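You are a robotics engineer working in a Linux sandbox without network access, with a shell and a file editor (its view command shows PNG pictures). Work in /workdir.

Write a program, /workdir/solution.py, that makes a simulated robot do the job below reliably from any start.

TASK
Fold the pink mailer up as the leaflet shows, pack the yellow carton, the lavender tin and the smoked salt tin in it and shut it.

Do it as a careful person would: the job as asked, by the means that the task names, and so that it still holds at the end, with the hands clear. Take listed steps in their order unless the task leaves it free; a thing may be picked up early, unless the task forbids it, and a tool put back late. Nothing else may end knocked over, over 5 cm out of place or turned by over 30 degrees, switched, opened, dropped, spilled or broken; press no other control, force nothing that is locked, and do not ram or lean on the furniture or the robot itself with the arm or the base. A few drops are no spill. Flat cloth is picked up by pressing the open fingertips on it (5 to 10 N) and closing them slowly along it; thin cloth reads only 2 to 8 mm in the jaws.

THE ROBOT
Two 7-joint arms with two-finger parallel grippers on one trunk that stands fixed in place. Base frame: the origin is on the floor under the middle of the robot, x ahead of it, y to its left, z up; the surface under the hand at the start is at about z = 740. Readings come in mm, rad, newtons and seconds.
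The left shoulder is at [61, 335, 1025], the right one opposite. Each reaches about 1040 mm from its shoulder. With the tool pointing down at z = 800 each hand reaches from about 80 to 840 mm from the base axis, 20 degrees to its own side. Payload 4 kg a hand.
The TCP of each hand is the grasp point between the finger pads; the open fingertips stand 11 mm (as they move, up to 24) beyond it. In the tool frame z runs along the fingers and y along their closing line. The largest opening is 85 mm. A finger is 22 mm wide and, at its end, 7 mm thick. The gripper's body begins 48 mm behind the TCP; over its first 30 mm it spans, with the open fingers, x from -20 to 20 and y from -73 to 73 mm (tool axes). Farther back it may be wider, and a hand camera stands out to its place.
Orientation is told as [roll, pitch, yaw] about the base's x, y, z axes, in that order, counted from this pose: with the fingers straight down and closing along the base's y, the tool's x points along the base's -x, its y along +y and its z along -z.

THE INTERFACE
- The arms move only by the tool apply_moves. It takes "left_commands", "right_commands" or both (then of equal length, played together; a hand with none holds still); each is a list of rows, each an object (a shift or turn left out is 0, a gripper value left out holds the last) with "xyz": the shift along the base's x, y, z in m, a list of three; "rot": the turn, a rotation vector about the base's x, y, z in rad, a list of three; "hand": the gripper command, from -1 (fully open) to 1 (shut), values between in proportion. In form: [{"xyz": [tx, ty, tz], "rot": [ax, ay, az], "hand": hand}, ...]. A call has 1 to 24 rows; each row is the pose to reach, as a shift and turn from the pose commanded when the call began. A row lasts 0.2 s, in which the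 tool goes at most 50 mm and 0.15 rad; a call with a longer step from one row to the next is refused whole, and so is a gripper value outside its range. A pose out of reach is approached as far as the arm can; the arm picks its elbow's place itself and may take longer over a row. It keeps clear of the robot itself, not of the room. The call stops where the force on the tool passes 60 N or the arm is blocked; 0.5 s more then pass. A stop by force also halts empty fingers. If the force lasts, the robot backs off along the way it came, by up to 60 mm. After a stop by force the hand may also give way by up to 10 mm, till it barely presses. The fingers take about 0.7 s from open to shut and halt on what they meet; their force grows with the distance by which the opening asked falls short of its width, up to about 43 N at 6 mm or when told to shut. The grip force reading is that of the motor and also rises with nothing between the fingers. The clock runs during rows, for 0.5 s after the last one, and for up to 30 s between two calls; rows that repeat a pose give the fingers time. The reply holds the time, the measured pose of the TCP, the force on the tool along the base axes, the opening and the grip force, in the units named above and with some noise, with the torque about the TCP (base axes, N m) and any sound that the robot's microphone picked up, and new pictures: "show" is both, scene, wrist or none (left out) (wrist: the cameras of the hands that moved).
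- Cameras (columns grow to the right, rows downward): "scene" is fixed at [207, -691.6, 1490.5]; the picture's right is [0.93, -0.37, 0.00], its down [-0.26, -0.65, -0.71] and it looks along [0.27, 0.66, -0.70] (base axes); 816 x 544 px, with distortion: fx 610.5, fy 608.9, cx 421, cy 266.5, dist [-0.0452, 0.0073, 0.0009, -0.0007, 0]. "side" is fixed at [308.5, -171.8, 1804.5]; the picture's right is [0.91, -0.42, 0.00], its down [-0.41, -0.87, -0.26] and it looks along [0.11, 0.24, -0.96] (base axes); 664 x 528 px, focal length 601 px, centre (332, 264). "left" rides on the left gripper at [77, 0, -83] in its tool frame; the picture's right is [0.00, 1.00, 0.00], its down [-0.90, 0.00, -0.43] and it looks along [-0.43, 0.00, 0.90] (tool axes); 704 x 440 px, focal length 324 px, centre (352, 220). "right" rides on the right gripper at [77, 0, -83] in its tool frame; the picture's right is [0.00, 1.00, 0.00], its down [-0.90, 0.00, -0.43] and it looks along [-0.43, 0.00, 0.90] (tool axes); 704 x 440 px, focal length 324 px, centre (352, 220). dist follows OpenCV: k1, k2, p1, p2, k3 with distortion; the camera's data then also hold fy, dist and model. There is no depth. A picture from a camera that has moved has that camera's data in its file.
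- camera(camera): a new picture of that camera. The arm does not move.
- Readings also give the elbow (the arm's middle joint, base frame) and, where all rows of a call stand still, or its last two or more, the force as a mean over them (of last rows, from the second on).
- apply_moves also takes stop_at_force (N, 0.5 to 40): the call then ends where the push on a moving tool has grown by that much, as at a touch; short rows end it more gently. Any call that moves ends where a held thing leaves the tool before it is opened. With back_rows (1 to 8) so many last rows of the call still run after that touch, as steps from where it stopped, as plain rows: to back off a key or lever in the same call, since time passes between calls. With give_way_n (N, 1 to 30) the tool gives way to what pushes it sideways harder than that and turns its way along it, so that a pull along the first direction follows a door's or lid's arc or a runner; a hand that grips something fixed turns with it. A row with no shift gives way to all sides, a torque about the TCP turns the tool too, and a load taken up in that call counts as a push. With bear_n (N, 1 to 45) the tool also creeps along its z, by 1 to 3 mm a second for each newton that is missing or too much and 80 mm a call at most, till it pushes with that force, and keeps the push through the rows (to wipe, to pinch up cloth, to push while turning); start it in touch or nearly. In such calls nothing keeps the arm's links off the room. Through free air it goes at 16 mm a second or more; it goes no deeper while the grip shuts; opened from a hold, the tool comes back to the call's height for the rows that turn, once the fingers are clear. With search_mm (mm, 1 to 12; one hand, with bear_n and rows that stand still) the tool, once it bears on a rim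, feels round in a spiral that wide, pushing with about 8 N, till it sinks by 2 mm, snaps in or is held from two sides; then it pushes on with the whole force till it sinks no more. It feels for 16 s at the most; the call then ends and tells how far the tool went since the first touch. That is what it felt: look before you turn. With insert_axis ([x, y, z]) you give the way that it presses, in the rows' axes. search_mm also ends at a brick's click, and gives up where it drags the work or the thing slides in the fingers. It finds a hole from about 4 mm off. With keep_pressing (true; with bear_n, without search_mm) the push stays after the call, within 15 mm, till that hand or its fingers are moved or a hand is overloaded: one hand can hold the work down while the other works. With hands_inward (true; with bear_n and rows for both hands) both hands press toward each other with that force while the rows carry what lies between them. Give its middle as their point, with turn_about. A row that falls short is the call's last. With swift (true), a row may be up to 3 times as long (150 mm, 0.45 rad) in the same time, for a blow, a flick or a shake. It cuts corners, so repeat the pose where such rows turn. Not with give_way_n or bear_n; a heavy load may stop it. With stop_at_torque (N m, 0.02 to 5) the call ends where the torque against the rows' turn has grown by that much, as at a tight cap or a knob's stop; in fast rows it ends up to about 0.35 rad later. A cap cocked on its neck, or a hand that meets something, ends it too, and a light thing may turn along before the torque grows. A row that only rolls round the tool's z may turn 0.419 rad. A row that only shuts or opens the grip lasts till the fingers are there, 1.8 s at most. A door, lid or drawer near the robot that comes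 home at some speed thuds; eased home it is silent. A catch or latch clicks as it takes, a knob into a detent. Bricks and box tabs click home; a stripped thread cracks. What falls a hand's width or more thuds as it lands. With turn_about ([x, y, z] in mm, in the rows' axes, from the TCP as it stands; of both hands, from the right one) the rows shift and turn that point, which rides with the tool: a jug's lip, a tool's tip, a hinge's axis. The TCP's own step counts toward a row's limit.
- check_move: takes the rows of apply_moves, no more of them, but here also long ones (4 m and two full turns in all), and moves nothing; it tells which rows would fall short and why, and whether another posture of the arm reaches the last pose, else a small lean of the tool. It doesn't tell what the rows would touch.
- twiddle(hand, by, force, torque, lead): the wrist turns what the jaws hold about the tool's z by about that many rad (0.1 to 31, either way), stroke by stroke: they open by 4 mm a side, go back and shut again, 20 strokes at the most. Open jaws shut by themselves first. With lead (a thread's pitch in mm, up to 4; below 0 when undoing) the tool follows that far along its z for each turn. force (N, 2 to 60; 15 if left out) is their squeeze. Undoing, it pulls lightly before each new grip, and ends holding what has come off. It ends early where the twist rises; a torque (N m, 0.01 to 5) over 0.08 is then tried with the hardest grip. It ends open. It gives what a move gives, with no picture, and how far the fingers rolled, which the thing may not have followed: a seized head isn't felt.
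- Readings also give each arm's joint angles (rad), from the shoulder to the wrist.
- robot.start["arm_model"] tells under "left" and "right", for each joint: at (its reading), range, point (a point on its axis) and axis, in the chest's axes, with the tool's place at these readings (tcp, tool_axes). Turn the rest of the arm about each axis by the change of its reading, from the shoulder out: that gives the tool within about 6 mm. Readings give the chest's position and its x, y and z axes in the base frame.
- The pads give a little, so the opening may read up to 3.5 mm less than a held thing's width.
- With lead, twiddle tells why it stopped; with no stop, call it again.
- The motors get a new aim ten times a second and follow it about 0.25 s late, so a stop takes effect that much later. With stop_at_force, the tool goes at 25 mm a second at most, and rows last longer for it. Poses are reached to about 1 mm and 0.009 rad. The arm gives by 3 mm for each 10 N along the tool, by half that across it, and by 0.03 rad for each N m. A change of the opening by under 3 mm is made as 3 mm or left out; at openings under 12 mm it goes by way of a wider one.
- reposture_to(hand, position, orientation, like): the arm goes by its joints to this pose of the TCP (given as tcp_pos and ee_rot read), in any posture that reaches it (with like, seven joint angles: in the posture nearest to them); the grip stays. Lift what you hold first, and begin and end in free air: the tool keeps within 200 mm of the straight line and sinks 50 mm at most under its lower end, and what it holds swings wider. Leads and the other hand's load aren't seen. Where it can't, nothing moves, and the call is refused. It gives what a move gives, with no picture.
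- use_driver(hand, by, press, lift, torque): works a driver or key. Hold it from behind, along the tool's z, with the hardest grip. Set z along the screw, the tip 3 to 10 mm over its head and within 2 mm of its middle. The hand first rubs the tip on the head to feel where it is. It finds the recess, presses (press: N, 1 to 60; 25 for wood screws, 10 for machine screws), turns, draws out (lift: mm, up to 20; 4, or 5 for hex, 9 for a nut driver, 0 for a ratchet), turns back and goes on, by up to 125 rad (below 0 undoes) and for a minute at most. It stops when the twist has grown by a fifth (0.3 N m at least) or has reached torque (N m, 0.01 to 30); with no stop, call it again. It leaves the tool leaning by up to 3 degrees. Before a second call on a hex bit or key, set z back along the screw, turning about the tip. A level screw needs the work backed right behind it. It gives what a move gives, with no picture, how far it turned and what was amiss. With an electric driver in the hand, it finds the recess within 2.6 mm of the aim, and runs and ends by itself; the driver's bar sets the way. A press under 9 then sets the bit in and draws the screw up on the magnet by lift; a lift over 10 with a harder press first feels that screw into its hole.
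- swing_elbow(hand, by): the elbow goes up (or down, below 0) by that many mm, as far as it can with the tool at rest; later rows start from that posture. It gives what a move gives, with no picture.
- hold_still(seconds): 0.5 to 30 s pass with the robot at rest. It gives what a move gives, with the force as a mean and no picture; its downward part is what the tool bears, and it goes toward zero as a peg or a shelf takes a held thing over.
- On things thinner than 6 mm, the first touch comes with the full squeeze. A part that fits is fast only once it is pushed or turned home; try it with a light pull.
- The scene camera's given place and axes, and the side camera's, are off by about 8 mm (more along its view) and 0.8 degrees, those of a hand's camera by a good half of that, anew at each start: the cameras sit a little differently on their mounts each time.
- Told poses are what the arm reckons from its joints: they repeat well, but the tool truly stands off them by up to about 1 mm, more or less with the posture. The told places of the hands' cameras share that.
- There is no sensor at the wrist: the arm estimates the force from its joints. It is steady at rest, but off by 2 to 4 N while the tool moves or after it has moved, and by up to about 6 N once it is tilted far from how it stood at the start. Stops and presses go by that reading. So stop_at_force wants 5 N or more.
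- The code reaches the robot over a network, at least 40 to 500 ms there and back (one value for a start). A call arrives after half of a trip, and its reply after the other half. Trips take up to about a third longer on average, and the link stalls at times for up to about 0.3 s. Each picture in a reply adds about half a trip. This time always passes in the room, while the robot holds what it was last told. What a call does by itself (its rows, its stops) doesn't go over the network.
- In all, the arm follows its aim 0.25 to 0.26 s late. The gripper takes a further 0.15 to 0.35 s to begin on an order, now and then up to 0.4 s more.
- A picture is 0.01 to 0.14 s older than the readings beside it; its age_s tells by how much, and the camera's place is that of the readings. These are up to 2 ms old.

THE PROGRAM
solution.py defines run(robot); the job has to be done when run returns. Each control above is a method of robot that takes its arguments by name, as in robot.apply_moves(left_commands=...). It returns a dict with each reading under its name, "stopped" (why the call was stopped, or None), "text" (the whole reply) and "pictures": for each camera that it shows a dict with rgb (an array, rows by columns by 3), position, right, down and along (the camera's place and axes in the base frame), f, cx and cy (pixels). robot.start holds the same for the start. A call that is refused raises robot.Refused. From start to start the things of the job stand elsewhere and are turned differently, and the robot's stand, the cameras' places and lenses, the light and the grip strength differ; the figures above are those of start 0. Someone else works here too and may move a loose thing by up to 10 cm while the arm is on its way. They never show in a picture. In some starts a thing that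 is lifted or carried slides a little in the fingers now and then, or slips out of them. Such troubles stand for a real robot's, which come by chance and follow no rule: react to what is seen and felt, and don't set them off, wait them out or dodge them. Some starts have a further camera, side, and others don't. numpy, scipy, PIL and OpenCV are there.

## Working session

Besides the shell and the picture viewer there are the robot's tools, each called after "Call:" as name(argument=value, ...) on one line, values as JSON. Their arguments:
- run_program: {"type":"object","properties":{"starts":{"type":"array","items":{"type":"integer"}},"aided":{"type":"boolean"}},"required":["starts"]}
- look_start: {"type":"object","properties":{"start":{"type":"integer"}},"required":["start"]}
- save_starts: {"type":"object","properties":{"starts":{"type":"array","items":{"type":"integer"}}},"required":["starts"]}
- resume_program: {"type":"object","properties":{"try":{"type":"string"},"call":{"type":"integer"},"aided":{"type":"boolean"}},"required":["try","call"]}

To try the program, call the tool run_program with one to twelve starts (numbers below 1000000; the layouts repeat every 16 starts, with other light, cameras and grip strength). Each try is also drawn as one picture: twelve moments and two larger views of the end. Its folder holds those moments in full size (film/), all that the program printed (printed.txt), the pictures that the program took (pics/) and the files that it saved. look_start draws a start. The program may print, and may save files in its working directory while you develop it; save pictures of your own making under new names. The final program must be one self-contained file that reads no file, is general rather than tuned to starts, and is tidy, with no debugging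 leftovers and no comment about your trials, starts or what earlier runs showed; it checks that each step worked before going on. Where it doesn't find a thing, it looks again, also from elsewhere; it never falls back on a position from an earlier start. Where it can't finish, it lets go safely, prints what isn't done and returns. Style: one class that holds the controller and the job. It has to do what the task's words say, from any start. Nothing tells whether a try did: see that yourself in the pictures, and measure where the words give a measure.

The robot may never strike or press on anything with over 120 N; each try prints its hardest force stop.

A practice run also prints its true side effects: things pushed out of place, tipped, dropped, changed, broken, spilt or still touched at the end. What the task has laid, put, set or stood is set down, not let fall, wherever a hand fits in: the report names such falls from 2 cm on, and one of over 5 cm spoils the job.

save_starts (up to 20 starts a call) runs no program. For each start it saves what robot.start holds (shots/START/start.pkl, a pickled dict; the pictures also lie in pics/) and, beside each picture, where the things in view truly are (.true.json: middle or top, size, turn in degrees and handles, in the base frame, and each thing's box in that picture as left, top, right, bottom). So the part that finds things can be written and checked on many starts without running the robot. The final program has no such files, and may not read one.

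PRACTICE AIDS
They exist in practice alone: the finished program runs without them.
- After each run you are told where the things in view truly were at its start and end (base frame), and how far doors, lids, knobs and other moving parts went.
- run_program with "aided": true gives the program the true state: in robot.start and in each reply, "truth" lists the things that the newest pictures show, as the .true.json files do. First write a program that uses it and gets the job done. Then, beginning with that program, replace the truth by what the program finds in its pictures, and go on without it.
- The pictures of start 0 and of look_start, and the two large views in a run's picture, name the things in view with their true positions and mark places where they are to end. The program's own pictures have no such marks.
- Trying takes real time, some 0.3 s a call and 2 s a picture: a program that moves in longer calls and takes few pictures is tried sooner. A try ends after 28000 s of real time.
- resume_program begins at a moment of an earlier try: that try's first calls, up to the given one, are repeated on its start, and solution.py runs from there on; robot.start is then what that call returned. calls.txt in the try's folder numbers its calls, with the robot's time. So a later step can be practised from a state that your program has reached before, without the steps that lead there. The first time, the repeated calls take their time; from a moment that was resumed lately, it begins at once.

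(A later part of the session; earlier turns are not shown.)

```bash
cd /workdir; ls runs | tail -25; sed -n 1,70p runs/053_start66/log.txt | cut -c1-220
```

```text
049_start44
049_start45
049_start46
050_start38
051_start38
052_start47
052_start48
052_start49
052_start50
052_start51
052_start52
052_start53
052_start54
052_start56
052_start58
052_start59
052_start63
053_start64
053_start65
053_start66
053_start67
053_start68
053_start69
053_start70
053_start71
[3 9s]   go L [-78.  -56.2 225.4] F[ 0.6 -0.2 -0.7] o30.0 R [134.9 156.  225.3] F[ 0.6 -1.1 -1.1] o29.5
[6 16s]   go L [-105.6    0.5  170.4] F[0.7 0.3 1.2] o30.0 R [ 78.3 184.8 170. ] F[ 0.8 -0.9 -1.3] o29.5
[9 21s]   go L [-92.  -70.5 130.7] F[ 1.7  0.3 -1.4] o30.0 R [148.9 170.3 130.4] F[-0.7  0.4 -2.2] o29.5
[11 21s] survey x=371 y=316 yaw=-135 {'yellow carton': array([ 420., -212.,   15.]), 'lavender tin': array([364., -68.,   0.]), 'smoked salt tin': array([ 392., -140.,    0.])} (np.float64(183.86390226190883), np.float64
[11 21s] ===== raising the front wall
[12 28s]   go L [ -44.7 -135.6  109.7] F[1.4 0.8 1.4] o0.0 R [17.4 30.9 42.1] F[-0.5  0.2 -2.3] o0.0
[13 31s]   go L [ -44.6 -135.5  110. ] F[1.3 0.8 1.3] o0.0 R [16.2 29.8  3.7] F[ 2.8  2.  14. ] o0.0
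[14 31s] LOOK l sup 0.94 cpu 0.0 x=371 y=318 yaw=-135
[15 34s] STOP stopped in row 5 (left hand): the force on the tool passed its limit at 60 N (the readings are from after the 
[15 34s]   go L [ -44.3 -134.8    0. ] F[ 2.1 -1.4  5.6] o4.8 R [16.  30.1  4.7] F[-0.4  0.4  2.2] o0.0
[16 37s]   go L [ -44.9 -134.5  235.6] F[ 0.8  0.6 -0.3] o20.9 R [15.5 29.9  4.6] F[-0.8 -0.   2.3] o0.0
[17 41s]   go L [ -45.  -134.5  235.5] F[1.2 0.4 0.6] o20.9 R [ 41.   55.7 238.1] F[ 0.5 -0.5 -2.4] o16.0
[18 45s]   go L [ -95.4 -117.3  250.4] F[ 2.8  0.4 -1.6] o30.8 R [116.4  95.9 248.9] F[-1.7 -0.8 -0.7] o30.4
[19 47s]   go L [ -95.2 -117.1  150.1] F[ 1.5  0.5 -0.8] o30.8 R [116.6  95.7 148.1] F[-1.1 -3.3  0.1] o30.4
[21 47s] LOOK lr sup 0.81 cpu 0.4 x=371 y=318 yaw=-135
[22 53s]   go L [ -44.9 -135.4  109.6] F[ 0.5 -0.4  0.9] o0.0 R [17.4 29.7 42.6] F[-2.   0.  -0.2] o0.0
[23 55s]   go L [ -44.8 -135.3  109.9] F[ 0.6 -0.4  0.9] o0.0 R [15.5 30.1  3.7] F[ 3.2  1.9 13.3] o0.0
[24 55s] LOOK l sup 0.93 cpu 0.0 x=372 y=320 yaw=-135 front=1
[25 58s]   go L [ -44.7 -135.1   -0.1] F[-0.1 -0.2  3.6] o0.0 R [15.6 30.2  3.4] F[ 7.4  3.5 23.4] o0.0
[26 60s] STOP stopped in row 5 (right hand): the force on the tool passed its limit at 60 N (the readings are from after the
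[26 60s]   go L [ -45.2 -125.4    0.2] F[0.1 1.  0.6] o0.0 R [13.5 29.5  5.2] F[-2.9 -0.9  3.5] o2.4
[27 64s]   go L [ -45.1 -124.   235.9] F[ 0.8 -0.8 -0.1] o16.0 R [14.1 30.1  4.3] F[-3.1 -1.7  1.8] o0.0
[28 68s]   go L [ -45.1 -123.8  235.8] F[ 0.8 -0.5 -0.2] o16.0 R [ 40.2  54.9 238.9] F[-1.4 -0.7 -2.3] o16.0
[29 71s]   go L [ -96.4 -116.6  249.5] F[ 3.3  0.5 -0.4] o28.8 R [116.6  95.7 249.5] F[-0.1  0.1 -1.5] o30.4
[30 73s]   go L [ -95.6 -116.6  149.5] F[ 2.9 -0.9  0.2] o28.8 R [117.   95.4 148.7] F[-1.1  0.4 -0.3] o30.4
[32 73s] LOOK lr sup 0.79 cpu 0.4 x=376 y=318 yaw=-136
[33 80s]   go L [ -45.4 -135.7  110.2] F[ 0.4 -0.2  1.8] o0.0 R [17.6 30.5 42.5] F[-1.9 -1.1  0.5] o0.0
[34 82s]   go L [ -45.2 -135.6  110.4] F[ 0.4 -0.1  1.8] o0.0 R [16.2 29.7  3.6] F[ 4.7 -0.1 12.8] o0.0
[35 82s] LOOK l sup 0.95 cpu 0.0 x=377 y=319 yaw=-136 front=1
[36 85s]   go L [ -44.9 -135.1    0.1] F[0.2 0.1 4.6] o0.0 R [15.7 29.7  3.4] F[ 6.4  3.8 24.3] o0.0
[37 87s]   go L [ -47.8 -120.     0.2] F[ -5.4 -19.9   2.6] o0.0 R [13.  30.7  3.3] F[ 8.8  8.9 25.5] o0.0
[38 92s]   go L [ -45.6 -123.     1.6] F[ 1.6 -1.   0.7] o0.0 R [12.5 29.7  3.2] F[ 5.1  5.6 25.3] o0.0
[39 96s]   go L [-45.2 -38.1  34.5] F[ 0.9 -5.2  2. ] o0.0 R [12.3 29.7  3.2] F[ 4.8  5.4 25.1] o0.0
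[40 98s]   go L [-45.1 -87.5  48.5] F[-0.4  1.3  1.1] o0.0 R [12.2 29.6  3.2] F[ 4.6  5.3 25.1] o0.0
[41 100s]   go L [ -46.  -105.6  129.9] F[-0.3  1.1 -0.1] o0.0 R [ 17.2  30.7 112.8] F[ 1.5 -1.  -1.8] o0.0
[42 105s]   go L [ -94.  -118.8  150.3] F[ 2.4  0.6 -0.5] o30.4 R [115.   97.8 150.4] F[-1.1 -0.5 -0.8] o30.0
[44 105s] LOOK lr sup 0.85 cpu 0.4 x=381 y=319 yaw=-138 front=64
[44 105s] DONE 11-44 105s front wall x3 sup 0.85 front=64(65)
[44 105s] ===== raising the back wall
[45 109s]   go L [ -88.  -124.4  150.3] F[ 1.6  0.9 -0.6] o30.4 R [ 52.8 -68.1  80.4] F[-1.1 -0.5 -1.4] o50.0
[46 112s]   go L [ -87.9 -124.3  150.3] F[ 1.4  0.9 -1.2] o30.4 R [ 30.7 -54.3  29.9] F[0.7 0.9 2.9] o2.8
[47 115s]   go L [-149.3  -14.9  150. ] F[ 2.2 -1.2 -1.7] o30.4 R [ 30.6 -53.5  30.3] F[-3.6  0.2  3.2] o2.8
[48 115s] LOOK l sup 0.88 cpu 0.0 x=306 y=231 yaw=-90 front=89
[49 120s]   go L [-41.6  83.8  43.1] F[ 1.5 -1.4 -1.9] o0.0 R [ 32.4 -54.3  29.9] F[-2.4 -0.   4.9] o2.8
[50 122s]   go L [-41.5  83.7   4.2] F[ 0.2 -4.5 37.8] o0.0 R [ 32.4 -54.4  29.8] F[0.5 1.5 7.1] o2.8
[51 126s]   go L [-41.4  84.2   4.1] F[ 0.7 -3.9 37.7] o0.0 R [ 32.9  27.3 134.3] F[ 3.2 -2.5 -0.6] o2.8
[52 127s]   go L [-41.4  84.2   4.2] F[ 0.4 -3.9 37.9] o0.0 R [ 33.1 -26.7 101.2] F[ 1.4 -0.9  0.7] o3.2
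[53 130s]   go L [-199.6  129.3  145.3] F[ 3.1 -1.6 -1.9] o0.0 R [ 32.2 -26.   98.8] F[-2.  -1.8 -0.9] o2.8
[54 134s]   go L [-18.7 289.9 149.6] F[-0.5 -0.4  0.6] o0.0 R [ 31.7 -54.   30. ] F[ 0.7 -0.2  8. ] o2.8
[55 139s]   go L [-19.4  15.7 188. ] F[ 0.6  2.3 -0.3] o0.0 R [ 31.1 -55.2  29.8] F[-0.6 -1.1  5. ] o2.8
[56 141s]   go L [-19.6 210.3 229.8] F[ 1.2 -1.6 -0.8] o0.0 R [ 31.3 -54.2  29.6] F[-0.3  0.2  7.1] o2.8
[57 145s]   go L [-149.2  -15.   199.7] F[ 2.7  0.9 -0.9] o29.5 R [ 31.2 -54.6  29.7] F[ 1.4 -2.2  5.6] o2.8
[58 147s]   go L [-149.3  -14.9  199.6] F[ 2.7  0.7 -1. ] o29.5 R [ 31.5 -70.6  26.8] F[-1.3 -0.8 -1.3] o50.4
[59 148s]   go L [-149.3  -14.9  199.6] F[ 2.9  0.8 -1. ] o29.5 R [ 65.3 -70.9 110.3] F[-1.7  0.6 -0.9] o50.4
[60 150s]   go L [-149.5  -15.7  149.7] F[ 1.8 -0.6  0.8] o29.5 R [150.3 -14.8 150.3] F[-1.5 -0.4 -1.8] o30.4
[62 150s] LOOK lr sup 0.89 cpu 0.8 x=426 y=272 yaw=-90 front=53 back=39
[62 150s] DONE 44-62 150s back wall x1 sup 0.89 front=53(53) back=39(41)
[62 150s] ===== setting the back wall
[63 154s]   go L [-149.7  -23.6  149.9] F[ 1.7 -0.9  0.1] o29.5 R [181.9  -0.2  30.5] F[-1.3 -0.3 -0.8] o66.4
[64 157s]   go L [-149.5  -23.8  150.1] F[ 1.6 -1.   0.1] o29.5 R [180.2   0.8   7.8] F[ 5.5 -4.5 28.2] o67.6
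[65 157s] LOOK l sup 0.85 cpu 0.0 x=426 y=273 yaw=-90 front=53 back=41
[67 166s]   go L [-9.8 20.1 40.9] F[0.3 0.1 3.4] o0.0 R [180.7   1.9   7.7] F[ 6.  -3.5 28.4] o68.7
[68 167s]   go L [-9.7 17.1 36.1] F[ 0.8  8.7 13.6] o0.0 R [180.7   1.9   7.7] F[ 5.9 -3.2 28.5] o68.7
[69 169s]   go L [-9.7 13.3 31.5] F[-0.5  7.  28.5] o0.0 R [180.7   1.9   7.7] F[ 5.8 -3.2 28.4] o68.7
[70 170s]   go L [-9.7 11.4 28.1] F[-1.7  4.3 32.8] o0.0 R [180.7   1.8   7.7] F[ 5.7 -3.  28.3] o68.7
[71 171s]   go L [-9.6  9.5 24.9] F[-1.6  1.  35.8] o0.0 R [180.7   1.8   7.7] F[ 5.7 -2.9 28.2] o68.7
[72 173s]   go L [-9.8  6.4 17.9] F[-0.7 -2.9 33. ] o0.0 R [180.7   1.8   7.7] F[ 5.6 -3.  28. ] o68.7
[73 174s]   go L [-9.7  6.7 16.8] F[-0.5 -7.3 40.3] o0.0 R [180.7   1.7   7.7] F[ 5.5 -3.  28.2] o68.5
[75 191s]   go L [-200.2  136.2  180.7] F[ 2.8 -1.4 -0.6] o0.0 R [180.3   1.6   7.8] F[ 6.4 -3.5 29. ] o68.7
[76 192s] STOP stopped in row 2 (right hand): the held thing left the tool; the commanded pose is now the measured one
```

```bash
cd /workdir && ls runs/053_start66 runs/053_start66/film | head -40; sed -n 13,28p runs/053_start66/calls.txt | cut -c1-400; grep -h "STOP" runs/04[7-9]_*/log.txt runs/05*/log.txt | grep -v "left the tool" | cut -c1-160
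```

```text
runs/053_start66:
calls.txt
film
film.png
log.txt
looks.pkl
pics
printed.txt
solution.py
state_104.9.pkl
state_150.3.pkl
state_196.1.pkl
state_21.3.pkl
state_229.4.pkl
state_270.7.pkl
state_310.7.pkl
state_372.7.pkl
state_434.5.pkl

runs/053_start66/film:
00_0s.png
01_28s.png
02_53s.png
03_80s.png
04_112s.png
05_145s.png
06_196s.png
07_249s.png
08_311s.png
09_396s.png
10_491s.png
11_605s.png
13 30.6 s apply_moves
14 31.1 s camera
15 33.6 s apply_moves
16 37.4 s apply_moves
17 41.1 s apply_moves
18 44.8 s apply_moves
19 46.6 s apply_moves
20 47.1 s camera
21 47.8 s camera
22 53.1 s apply_moves
23 55.2 s apply_moves
24 55.7 s camera
25 57.9 s apply_moves
26 59.9 s apply_moves
27 63.8 s apply_moves
28 67.7 s apply_moves
[43 84s] STOP stopped in row 3 (right hand): the force on the tool passed its limit at 60 N (the readings are from after the
[230 470s] STOP stopped in row 1 (left hand): the arm was blocked (forearm on something outside); the commanded pose is now th
[17 43s] STOP stopped in row 3 (left hand): the force on the tool passed its limit at 60 N (the readings are from after the 
[15 34s] STOP stopped in row 5 (left hand): the force on the tool passed its limit at 60 N (the readings are from after the 
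[26 60s] STOP stopped in row 5 (right hand): the force on the tool passed its limit at 60 N (the readings are from after the
```

```bash
cd /workdir && for r in runs/052_* runs/053_* runs/049_*; do echo $r $(grep -A8 "===== raising the front wall" $r/log.txt | grep -v LOOK | sed -n 3,5p | sed 's/\[[0-9]* [0-9]*s\]//; s/  */ /g' | tr '\n' '|'); done | cut -c1-330
```

```text
runs/052_start47 go L [-16.8 32.7 3.4] F[-5.7 -8. 45.4] o0.0 R [ 45.3 -134.7 109.8] F[-0.3 0.6 2. ] o0.0| go L [-16.8 33.1 3.5] F[-5.6 -7.7 45.5] o0.0 R [ 45.3 -135.5 0.4] F[ 0.6 -1.6 5.5] o0.0| go L [-16.7 33.3 3.5] F[-4.9 0.6 43.3] o0.0 R [ 44. -125.3 0.4] F[ 3.2 -20.5 11.8] o0.0|
runs/052_start48 go L [-16.7 30.7 3.2] F[-7.9 0.1 48.3] o0.0 R [ 45.2 -135. 110.4] F[-3.2 0.1 2. ] o0.0| go L [-16.3 30.9 3.3] F[-7.6 0.3 48.1] o0.0 R [ 44.4 -134.6 0.4] F[-0.4 0. 5. ] o0.0| go L [-16.3 30.9 3.3] F[-8.8 8.6 48.3] o0.0 R [ 44.7 -125.4 0.8] F[ 0.2 -21.4 12.9] o0.0|
runs/052_start49 go L [-16.2 32.2 3.2] F[-9.7 -7.5 45.9] o0.0 R [ 44.4 -135.5 110.3] F[-0.1 1. -0.1] o0.0| go L [-16.8 32. 3.2] F[-9.8 -7.3 46.2] o0.0 R [ 44.2 -135.2 0.4] F[ 1.1 -0.1 3.8] o0.0| go L [-16.7 32.5 3.2] F[-8.3 -0.2 44.2] o0.0 R [ 44.7 -124.7 0.7] F[ 1.6 -17.3 9.5] o0.0|
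runs/052_start50 go L [ -44.8 -135.5 110.1] F[-0.7 -0.3 0.9] o0.0 R [14.8 30.6 3.8] F[ 8. 5.4 27.8] o0.0| go L [ -45.1 -134.7 0.1] F[ 0.8 -1.8 7.3] o0.0 R [15.8 31.5 3.8] F[ 7.4 5.1 27.4] o0.0| go L [ -44.4 -125.6 0.9] F[ -4. -22.4 8.6] o0.0 R [14.6 30.9 3.7] F[10.7 11.5 29.5] o0.0|
runs/052_start51 go L [-16.6 32.6 3.3] F[-7.6 -3.9 45.4] o0.0 R [ 44.8 -135.5 110.1] F[ 0.8 -0.3 0.9] o0.0| go L [-17.2 32.6 3.3] F[-7.9 -2.5 45.6] o0.0 R [ 44. -135.4 0.1] F[0.2 0.3 3.5] o0.0| go L [-17.2 32.8 3.3] F[-8.5 3.3 43.6] o0.0 R [ 44.6 -125.2 0.4] F[ 3.3 -20.3 9.5] o0.0|
runs/052_start52 go L [-18. 29.3 3.4] F[-6.4 3.3 48.3] o0.0 R [ 44.6 -134.8 110.1] F[-1.5 -0. 0.9] o0.0| go L [-17.9 29.2 3.4] F[-6.2 3.4 48.2] o0.0 R [ 45.1 -134.1 0.3] F[-0.2 -0.9 3.2] o0.0| go L [-17.9 29.2 3.4] F[-8.4 13.3 49.8] o0.0 R [ 45.6 -126.4 0.6] F[ -2.3 -25.7 14.6] o0.0|
runs/052_start53 go L [-17.8 30.4 3.6] F[-9.4 -0.2 41.7] o0.0 R [ 45.7 -136.2 110.2] F[ 0.4 -1.2 0.4] o0.0| go L [-18.5 30.1 3.6] F[-9.1 0. 41.6] o0.0 R [ 45. -136.7 -0.1] F[-0.8 -0.7 4.9] o0.0| go L [-18.3 30.4 3.6] F[-10.3 7.1 41.6] o0.0 R [ 45.6 -126.1 0.3] F[ 2.6 -25.4 13.3] o0.0|
runs/052_start54 go L [-16.8 31.3 2.9] F[-5.9 -9.5 41.2] o0.0 R [ 44.7 -135.9 110.3] F[-1.7 -0.5 1. ] o0.0| go L [-16.8 31.8 2.9] F[-5.9 -9.2 41. ] o0.0 R [ 44.7 -135.8 0.8] F[-0.6 -0.2 5.3] o0.0| go L [-16.7 32. 2.9] F[-5.7 -2.2 39.8] o0.0 R [ 43.6 -124.6 0.8] F[ 2.4 -18.6 10.4] o0.0|
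runs/052_start56 go L [-16.4 32.8 3. ] F[-10. -0.1 53.4] o0.0 R [ 45.3 -134.9 109.6] F[0.3 0.7 2.6] o0.0| go L [-17.5 33.1 3.1] F[-10.2 0.2 53.4] o0.0 R [ 45.6 -136. 0.3] F[ 2. -0.4 6.6] o0.0| go L [-17.5 33.1 3.1] F[-11.9 8.9 53.8] o0.0 R [ 44.9 -125.6 0.5] F[ -0.7 -21.1 11.1] o0.0|
runs/052_start58 go L [-16.9 34.5 3.4] F[ -4.4 -10. 41.6] o0.0 R [ 44.8 -135.4 109.5] F[ 0.3 2.1 -1.6] o0.0| go L [-17. 34.4 3.4] F[-4.4 -9.4 41.2] o0.0 R [ 44.6 -135.1 0.2] F[1.7 2.1 3.5] o0.0| go L [-17.1 34.8 3.6] F[-3.6 -0.1 38.9] o0.0 R [ 44.8 -124.9 0.2] F[ 2. -14.1 3.5] o0.0|
runs/052_start59 go L [-15.5 33.1 3.2] F[-4.9 -7.3 47.6] o0.0 R [ 44.8 -135.7 109.9] F[ 2.9 -1.2 0.5] o0.0| go L [-15.5 33.4 3.2] F[-4.9 -7.1 47.4] o0.0 R [ 44.7 -135.5 0.3] F[ 1. -0.4 3.5] o0.0| go L [-15.4 33.4 3.3] F[-2.1 2.3 45.5] o0.0 R [ 43.5 -126.1 0.8] F[ 4. -16.3 5.9] o0.0|
runs/052_start63 go L [-16.8 31.5 3.2] F[-4.7 -6.5 45.1] o0.0 R [ 45.7 -135.5 109.7] F[ 0.2 -0.2 0.3] o0.0| go L [-17.7 31.8 3.2] F[-4.7 -6.1 44.7] o0.0 R [ 46.3 -135.9 1. ] F[ 3.7 -1.2 6.8] o0.0| go L [-17.6 32. 3.3] F[-6.2 0.6 43.9] o0.0 R [ 44.6 -126.5 0.8] F[ 3. -19.6 12.8] o0.0|
runs/053_start64 go L [-17.2 30.6 3.5] F[-6.9 -2. 28.1] o0.0 R [ 45. -135.4 109.7] F[1.8 1. 0.3] o0.0| go L [-16.6 30.3 3.5] F[-6.8 -3.1 36.2] o0.0 R [ 45.2 -135.2 -0. ] F[2.6 0.8 4.7] o0.0| go L [-16.5 30.4 3.5] F[-6.8 4.8 36.1] o0.0 R [ 45.1 -126.5 0.4] F[ 1.7 -23.2 12.3] o0.0|
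runs/053_start65 go L [-15.6 32.7 3.7] F[-3.4 -4.9 25.7] o0.0 R [ 45.1 -135.3 109.5] F[-0.7 -0. 2.3] o0.0| go L [-14.7 32.2 3.6] F[-4.5 -7.5 34.8] o0.0 R [ 46. -135.7 0. ] F[ 1.7 -1.7 6.7] o0.0| go L [-15. 33.2 3.7] F[-3.6 1. 31.8] o0.0 R [ 45.5 -124.9 0.5] F[ 3.3 -20. 10.6] o0.0|
runs/053_start66 go L [ -44.6 -135.5 110. ] F[1.3 0.8 1.3] o0.0 R [16.2 29.8 3.7] F[ 2.8 2. 14. ] o0.0| STOP stopped in row 5 (left hand): the force on the tool passed its limit at 60 N (the readings are from after the | go L [ -44.3 -134.8 0. ] F[ 2.1 -1.4 5.6] o4.8 R [16. 30.1 4.7] F[-0.4 0.4 2.2] o0.0|
runs/053_start67 go L [-16.4 32.5 3.6] F[-4.3 -2.6 27.6] o0.0 R [ 45.3 -134.8 110.1] F[ 1.4 -1. -0.4] o0.0| go L [-17. 33.1 3.4] F[-5.4 -3.4 35. ] o0.0 R [ 45.5 -135.6 0.5] F[ 3.2 -2.6 4.9] o0.0| go L [-16.8 33.2 3.5] F[-4.9 3.8 33.1] o0.0 R [ 44.1 -124.4 0.5] F[ 2.1 -18.8 9.2] o0.0|
runs/053_start68 go L [-18. 29.8 3.8] F[-4. 1.5 30.4] o0.0 R [ 44.7 -134.9 110.3] F[0.7 0.9 1.9] o0.0| go L [-18.5 29.4 3.7] F[-7.1 1.9 36.3] o0.0 R [ 44.6 -134.8 0.4] F[-0.2 1.9 4.1] o0.0| go L [-18.4 29.7 3.7] F[-6.8 9.7 36.8] o0.0 R [ 45.9 -124.7 0.4] F[ -1.1 -21. 10.7] o0.0|
runs/053_start69 go L [-17.4 30.8 3.8] F[-4.4 -0.7 25. ] o0.0 R [ 44.8 -135. 110. ] F[-1.8 1.2 -0.5] o0.0| go L [-17.8 31. 3.6] F[-6.7 -1.1 36.6] o0.0 R [ 45.6 -135. 0.2] F[-0.6 0.2 3.8] o0.0| go L [-17.8 31.4 3.7] F[-6.1 7.8 35.7] o0.0 R [ 45.7 -124.3 0.6] F[ 2. -24.8 12.9] o0.0|
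runs/053_start70 go L [-17.1 32.3 3.4] F[-7. -2.6 26.4] o0.0 R [ 45.5 -135.5 110.3] F[1.2 2.2 1.7] o0.0| go L [-16.1 32.3 3.2] F[-6.5 -3.2 32.9] o0.0 R [ 44.7 -135.5 0.5] F[-0.5 1.8 4. ] o0.0| go L [-16.1 32.4 3.3] F[-5. 5. 32.2] o0.0 R [ 44. -125.1 0.8] F[ 2.1 -17.6 11.8] o0.0|
runs/053_start71 go L [-16. 33.8 3.7] F[-1.6 -3.6 24.3] o0.0 R [ 45. -135.2 110.8] F[ 1.4 -1.4 1.1] o0.0| go L [-14.6 33.5 3.4] F[-2.3 -6.6 34.4] o0.0 R [ 44.3 -134.9 0.6] F[ 1.6 -0.3 3.5] o0.0| go L [-14.8 34.3 3.4] F[-1.4 2.3 31.6] o0.0 R [ 44.1 -125. 1. ] F[ 3.8 -17.9 8.8] o0.0|
runs/049_start36 go L [-18.2 29.1 2.9] F[-8.8 3.6 44.4] o0.0 R [ 44.4 -134.9 110. ] F[-0. 0.1 0.7] o0.0| go L [-18.7 29.4 2.9] F[-8.7 3.6 44.3] o0.0 R [ 43.4 -134.7 0.2] F[ 0.1 -1.6 7.8] o0.0| go L [-18.6 29.3 2.9] F[-10. 12.6 46.1] o0.0 R [ 44.9 -124.3 0.4] F[ -3.9 -20.6 13. ] o0.0|
runs/049_start38 go L [-16. 31.8 3.3] F[-4.9 -4.7 41.9] o0.0 R [ 45. -135.4 109.7] F[-0. -0.4 1.6] o0.0| go L [-16. 32.5 3.3] F[-4.8 -4.4 41.7] o0.0 R [ 44.2 -134.6 0.8] F[ 1.1 -0.1 5. ] o0.0| go L [-15.9 32.5 3.4] F[-4.2 3.4 40.6] o0.0 R [ 43.4 -124.1 0.8] F[ 2.7 -17.1 10.9] o0.0|
runs/049_start39 go L [-16.2 33. 4.2] F[-6.4 -9.6 42.3] o0.0 R [ 45.2 -135.6 110.4] F[-0. 1.3 0.5] o0.0| go L [-16.3 33.3 4.2] F[-6.2 -9.2 42. ] o0.0 R [ 45.2 -135.6 -0. ] F[-0.7 0.6 2.1] o0.0| go L [-16.3 33.6 4.3] F[-4.7 -0.1 39.5] o0.0 R [ 45.2 -125.4 0.4] F[ 3.1 -16.2 7.2] o0.0|
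runs/049_start44 go L [-16.8 31.7 3.3] F[-7.9 -4.5 52.6] o0.0 R [ 44.9 -135.7 110.1] F[-1.5 0. -0.7] o0.0| go L [-16.5 32.1 3.3] F[-7.7 -4.3 52.2] o0.0 R [ 44.8 -136.7 0.2] F[-0.3 -1.1 4.2] o0.0| go L [-16.4 32. 3.3] F[-7.8 4.3 51.2] o0.0 R [ 44.6 -125.9 0.3] F[ 0.3 -21.1 12. ] o0.0|
runs/049_start45 go L [-16.6 31.7 3. ] F[-6.7 -3.3 43.5] o0.0 R [ 44.1 -136.2 109.7] F[ 0. -1.1 0.1] o0.0| go L [-16.9 32.1 3. ] F[-6.7 -3. 43.5] o0.0 R [ 44.1 -135.6 -0.1] F[-0.4 -0.3 0.6] o0.0| go L [-16.9 32.2 3. ] F[-5. 6.8 41.1] o0.0 R [ 43.6 -124.8 -0.1] F[ 2.2 -19.8 10.2] o0.0|
runs/049_start46 go L [ -44.4 -134.9 110.2] F[-0.2 1. -1.6] o0.0 R [17.6 28.6 3. ] F[ 6.4 4.1 24.2] o0.0| go L [ -43.7 -134.4 0. ] F[1.4 2.5 4.4] o0.0 R [19.3 29.4 3. ] F[ 5.6 3.3 23.6] o0.0| go L [ -47.6 -123.2 0.3] F[ -4.2 -15. 3. ] o0.0 R [15.9 27.7 3.1] F[ 7.3 10.5 24.1] o0.0|
```

```bash
cd /workdir && cat runs/053_start70/printed.txt | tail -12; grep -n -A40 "===== packing the smoked" runs/053_start70/log.txt | cut -c1-200 | tail -28; ls runs/053_start70/pics | tail -24
```

```text
dropped smoked salt tin [53.1 17.9] 15.0 -168.0 0
packing the smoked salt tin: dropped
Not done: packing it, shutting it (the smoked salt tin was not found).
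205:[201 445s] ===== packing the smoked salt tin
206-[202 452s]   go L [-150.2  -15.8  149.9] F[-1.7 -0.   0.4] o30.0 R [289.9 258.6 109.8] F[ 0.2  1.4 -0.7] o63.2
207-[203 452s] SPOT smoked salt tin True [682.5 -30.8  20.2] ([682.0, -30.0, 756.0], -174.0, 0)
208-[204 454s]   go L [-150.2  -15.8  149.9] F[-1.8 -0.3  1.3] o30.0 R [288.7 257.4  41.7] F[ 0.5  2.5 -2.6] o63.2
209-[205 454s] SPOT smoked salt tin True [682.3 -30.6  20.1] ([682.0, -30.0, 756.0], -174.0, 0)
210-[206 455s]   go L [-150.2  -15.8  149.9] F[-1.9 -0.3  1.3] o30.0 R [288.6 257.5  37. ] F[-1.8  1.6  0.1] o63.2
211-[207 457s]   go L [-150.2  -15.8  149.9] F[-1.8 -0.2  1.3] o30.0 R [288.5 257.3  15.1] F[-0.3  2.1  0.3] o63.2
212-[208 460s]   go L [-150.2  -15.8  149.9] F[-1.8 -0.3  1.3] o30.0 R [288.6 257.3  16.8] F[0.6 2.5 2. ] o46.8
213-[209 461s]   go L [-150.2  -15.8  149.9] F[-1.8 -0.2  1.4] o30.0 R [288.3 256.8  50. ] F[-0.1  1.9 -0.8] o46.8
214-[210 465s]   go L [-150.3  -15.8  150. ] F[-1.4  0.4  0.6] o30.0 R [185.2 -24.4  49.9] F[ 0.8  0.4 -0.4] o46.8
215-[211 465s] LOOK l sup 0.91 cpu 0.0 x=425 y=258 yaw=-90 front=90 back=90 lfe=90 lbe=90 lo=90 lt=90 li=90(86) rfe=90 rbe=90 ro=90 rt=90 ri=90 rw=0(7)
216-[212 468s]   go L [-150.3  -15.7  149.9] F[-2.8  0.4  0. ] o30.0 R [53.3 19.  87.3] F[ 0.3  1.9 -0.6] o46.8
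217-[213 470s]   go L [-150.2  -15.7  149.9] F[-2.6  0.4  0. ] o30.0 R [53.6 18.  89.9] F[ 0.4  1.7 -0.5] o60.8
218-[214 472s]   go L [-150.2  -15.7  149.9] F[-2.6  0.3  0. ] o30.0 R [53.6 19.4 86.4] F[ 0.5  1.9 -0.4] o39.6
219-[216 475s]   go L [-180.6  -15.8  240.8] F[-1.4  0.5  0.1] o46.0 R [53.6 19.4 86.4] F[ 0.2  2.1 -0.2] o39.6
220-[217 479s]   go L [-180.4  -15.8  240.5] F[-1.6  0.6  0.3] o46.0 R [ 54.7  -7.2 242. ] F[-0.3  0.3 -1.9] o56.8
221-[218 482s]   go L [-150.1  -15.2  250.1] F[-1.2  0.5 -0.2] o30.4 R [150.4 -14.7 250.1] F[ 0.7  2.6 -0.2] o29.2
222-[219 484s]   go L [-149.8  -15.5  149.7] F[-0.8  0.4  1.4] o30.4 R [150.9 -15.  149.7] F[-0.5  2.6 -0.7] o29.2
223-[221 484s] LOOK lr sup 0.85 cpu 0.0 x=426 y=258 yaw=-90 front=90 back=90 lfe=90 lbe=90 lo=90 lt=90 li=90(86) rfe=90 rbe=90 ro=90 rt=90 ri=90 rw=0(7)
224-[222 484s] SPOT smoked salt tin False [436.4 204.4   0. ] ([443.0, 205.0, 755.0], -168.0, 0)
225-[223 488s]   go L [-150.   -15.5  149.9] F[-0.8  0.3  1.4] o30.4 R [153.4  11.8 250.8] F[-0.5  4.5  0.2] o62.0
226-[228 492s]   go L [-149.9  -15.5  149.9] F[-0.7  0.2  1.5] o30.4 R [385.7 175.5 250.1] F[-0.1  1.5 -1.2] o62.0
227-[233 497s]   go L [-150.   -15.6  149.9] F[-1.4 -0.2  0.8] o30.4 R [257.6  25.4 250.7] F[-0.4  2.5 -0.9] o62.0
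228-[238 503s]   go L [-149.8  -15.6  150.1] F[-2.   0.8  0.8] o30.4 R [657.8  27.4 250.2] F[-0.   0.4  0.9] o62.0
229-[242 503s] DONE 201-242 503s smoked salt tin x1 sup 0.85
230-[243 508s]   go L [-180.9  -15.4  240.6] F[-0.7  0.2 -1.1] o46.4 R [657.6  27.3 250.1] F[-0.3  0.8  0.9] o62.0
231-[244 511s]   go L [-180.7  -15.5  240.3] F[-0.7  0.4 -0.9] o46.4 R [688.8  26.8 318.6] F[-0.3  2.5  1.8] o78.0
232-[245 514s]   go L [-149.6  -16.2  250.2] F[-1.6  0.9  0.7] o31.2 R [149.9 -14.1 250.1] F[-0.   3.5 -0.5] o30.0
270_left.json
270_left.png
271_right.json
271_right.png
272_scene.json
272_scene.png
273_side.json
273_side.png
275_left.json
275_left.png
276_right.json
276_right.png
277_scene.json
277_scene.png
278_side.json
278_side.png
280_left.json
280_left.png
281_right.json
281_right.png
282_scene.json
282_scene.png
283_side.json
283_side.png
```

```bash
cd /workdir && ls runs/053_start70/pics | grep png | tail -24 | tr '\n' ' '; python3 -c "
import cv2,numpy as np,glob
fs=sorted(glob.glob('runs/053_start70/pics/*.png'))[-21:-14]
print(fs)
ims=[cv2.resize(cv2.imread(f),(704,440)) for f in fs if 'right' in f or 'left' in f][:4]
while len(ims)<4: ims.append(ims[0]*0)
cv2.imwrite('v/a.png',np.vstack([np.hstack(ims[:2]),np.hstack(ims[2:])]))"
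```

```text
240_left.png 242_right.png 244_right.png 251_left.png 255_left.png 261_left.png 262_right.png 263_right.png 265_left.png 266_right.png 267_scene.png 268_side.png 270_left.png 271_right.png 272_scene.png 273_side.png 275_left.png 276_right.png 277_scene.png 278_side.png 280_left.png 281_right.png 282_scene.png 283_side.png ['runs/053_start70/pics/251_left.png', 'runs/053_start70/pics/255_left.png', 'runs/053_start70/pics/261_left.png', 'runs/053_start70/pics/262_right.png', 'runs/053_start70/pics/263_right.png', 'runs/053_start70/pics/265_left.png', 'runs/053_start70/pics/266_right.png']
```

View /workdir/v/a.png

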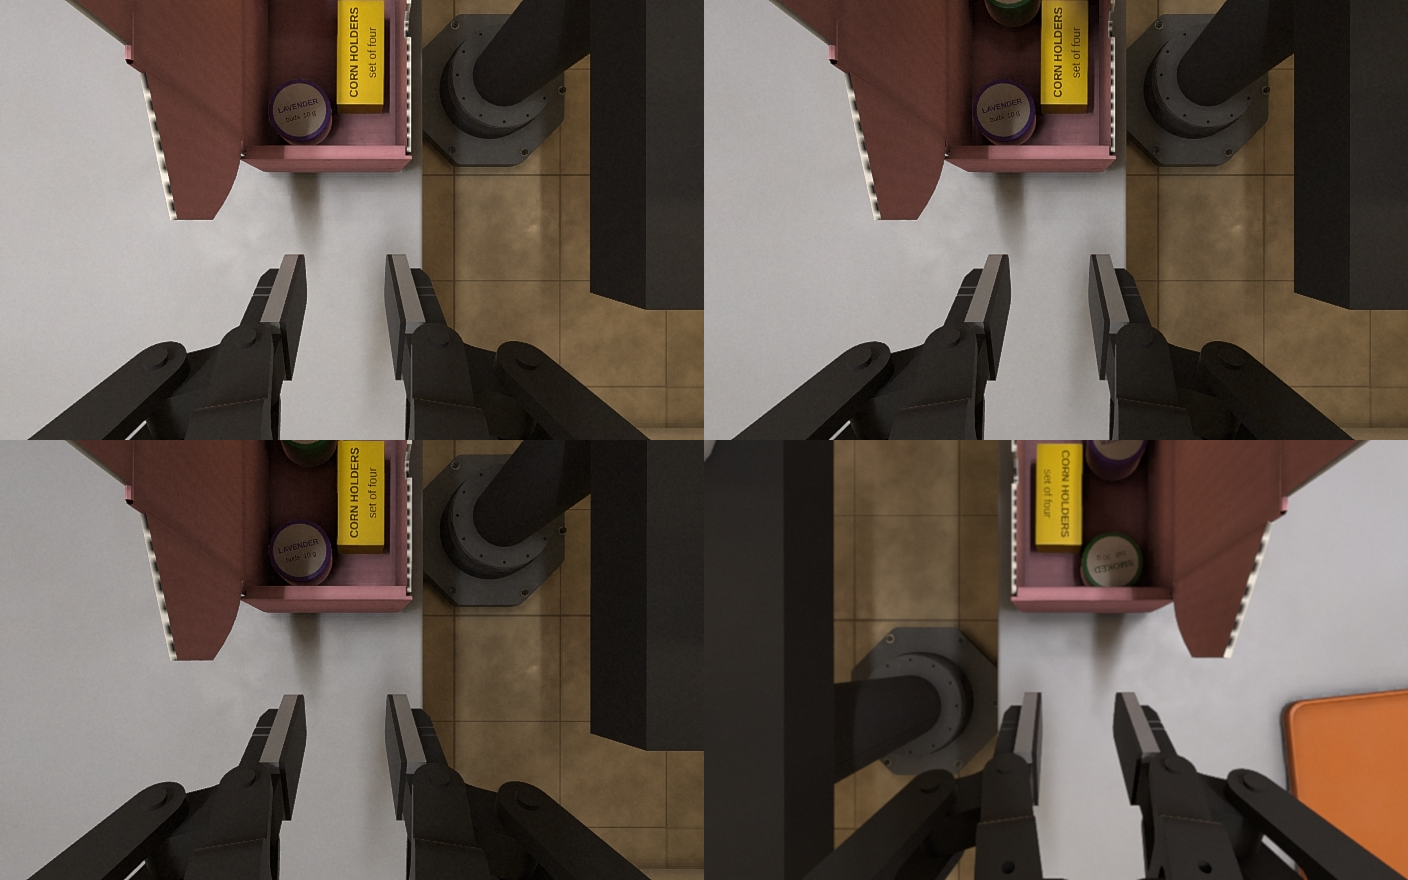

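```bash
cd /workdir && cat lk.py; cat ev.py; cat exp.py
```

```text
"""offline replay of logged looks: L=looks(run); j,views=load(run,entry)"""
import numpy as np,cv2,glob,pickle,viz,os,time
ns={}; exec(open('job.py').read(),ns); globals().update(ns)
np.set_printoptions(precision=1,suppress=True,linewidth=200)
def looks(run): return pickle.load(open('runs/%s/looks.pkl'%run,'rb'))
def load(run,e):
    j=MailerJob.__new__(MailerJob); j.model=dict(e['model']); j.reply=e['reply']; j.loose=set(e.get('loose',())); j.tray=e.get('tray'); j.locked=e.get('locked',set()); vs=[]
    fs=sorted([f for f in glob.glob('runs/%s/pics/*.png'%run) if not os.path.basename(f).startswith('000')],key=lambda f:int(os.path.basename(f).split('_')[0]))
    ts=[int(l.split()[0]) for l in open('runs/%s/calls.txt'%run) if 'camera' in l][-len(fs):]
    for c in e['cams']:
        f=[f for f,t in zip(fs,ts) if f.endswith(c+'.png') and t<=e['n']][::-1]
        p=viz.loadpic(f[0][:-4]); v=j.make_view(c,p); v['rgb']=p['rgb']; vs.append(v)
    return j,vs
def draw(j,v,model,r=3):
    im=v['rgb'][...,::-1].copy(); im[v['hidden']]=im[v['hidden']]//2+np.uint8([60,0,0]); im=cv2.resize(im,None,fx=2,fy=2,interpolation=cv2.INTER_CUBIC)
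    rows,px,n,st,sh=j.find_edges(v,model,r)
    for p,q,a,b in zip(px,n,st,sh):
        m=(p-b*q+.25)*2; cv2.circle(im,(int(round(m[0])),int(round(m[1]))),2,(0,255,0) if a>.25 and abs(b)<1.5 else (0,255,255) if a>.25 else (255,0,0),-1)
    return im
def save(ims,cols=2,name='v/a.png',W=1408):
    w=W//cols; h=int(w*ims[0].shape[0]/ims[0].shape[1]); ims=[cv2.resize(i,(w,h),interpolation=cv2.INTER_AREA) for i in ims]
    ims+=[ims[0]*0]*(-len(ims)%cols); cv2.imwrite(name,np.vstack([np.hstack(ims[i:i+cols]) for i in range(0,len(ims),cols)]))
from lk import *
import sys
rng=np.random.default_rng(0); noise=float(sys.argv[1]); bad=0; N=0; errs=[]
for run in sys.argv[2:]:
    for e in looks(run):
        if 'fit' not in e or not e['true']: continue
        j,vs=load(run,e); f=dict(e['folds']); m=dict(e['model'])
        if any('ear' in k and f[k][1]>50 for k in f): f.update(front=(70,105),back=(70,105))
        m['x']+=rng.normal()*noise; m['y']+=rng.normal()*noise; m['yaw']+=rng.normal()*noise/3; j.loose|=set(f)
        fit,sup=j.fit_mailer(vs,m,f); t=e['true']; N+=1; errs.append([fit[k]-t[k] for k in POSE])
        d={k:(round(fit[k]),round(t[k])) for k in t if (k in POSE or k in f) and abs(fit[k]-t[k])>(2.5 if k in POSE else 5)}
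        if d or sup<.7: print(run,e['n'],''.join(c[0] for c in e['cams']),'%.2f'%sup,d)
print(N,np.mean(errs,0),np.std(errs,0))
import glob, pickle
np.set_printoptions(precision=1, suppress=True, linewidth=200)
def setup(robot, run, n):
    j = MailerJob(robot); e = [e for e in pickle.load(open('/workdir/runs/%s/looks.pkl' % run, 'rb')) if e['n'] <= n and 'fit' in e][-1]
    j.model = dict(e['fit']); j.resync(); return j
def tr(j, tag, cam='scene', hand='right'):
    r = j.robot.camera(camera=cam); j.take(r); t = r.get('truth') or []
    if isinstance(t, dict): t = t.get('things', t)
    p, R = j.tool_pose(hand); p = p + R[:, 2] * tip_length(min(j.gap(hand), 85))
    print(tag, np.array([*j.to_mailer(p), p[2] - TABLE]), 'F', turn(EZ, -j.model['yaw']) @ j.reply[hand + '_contact_force'], 'o%.1f' % j.gap(hand), 'clicks', j.clicks,
          *['%s=%.1f' % (''.join(w[0] for w in x['name'].split()[2:]), x['now']) for x in t if 'now' in x and (hand in x['name'] or x['name'].endswith(('front wall', 'back wall'))) and 'wing' not in x['name']])
```

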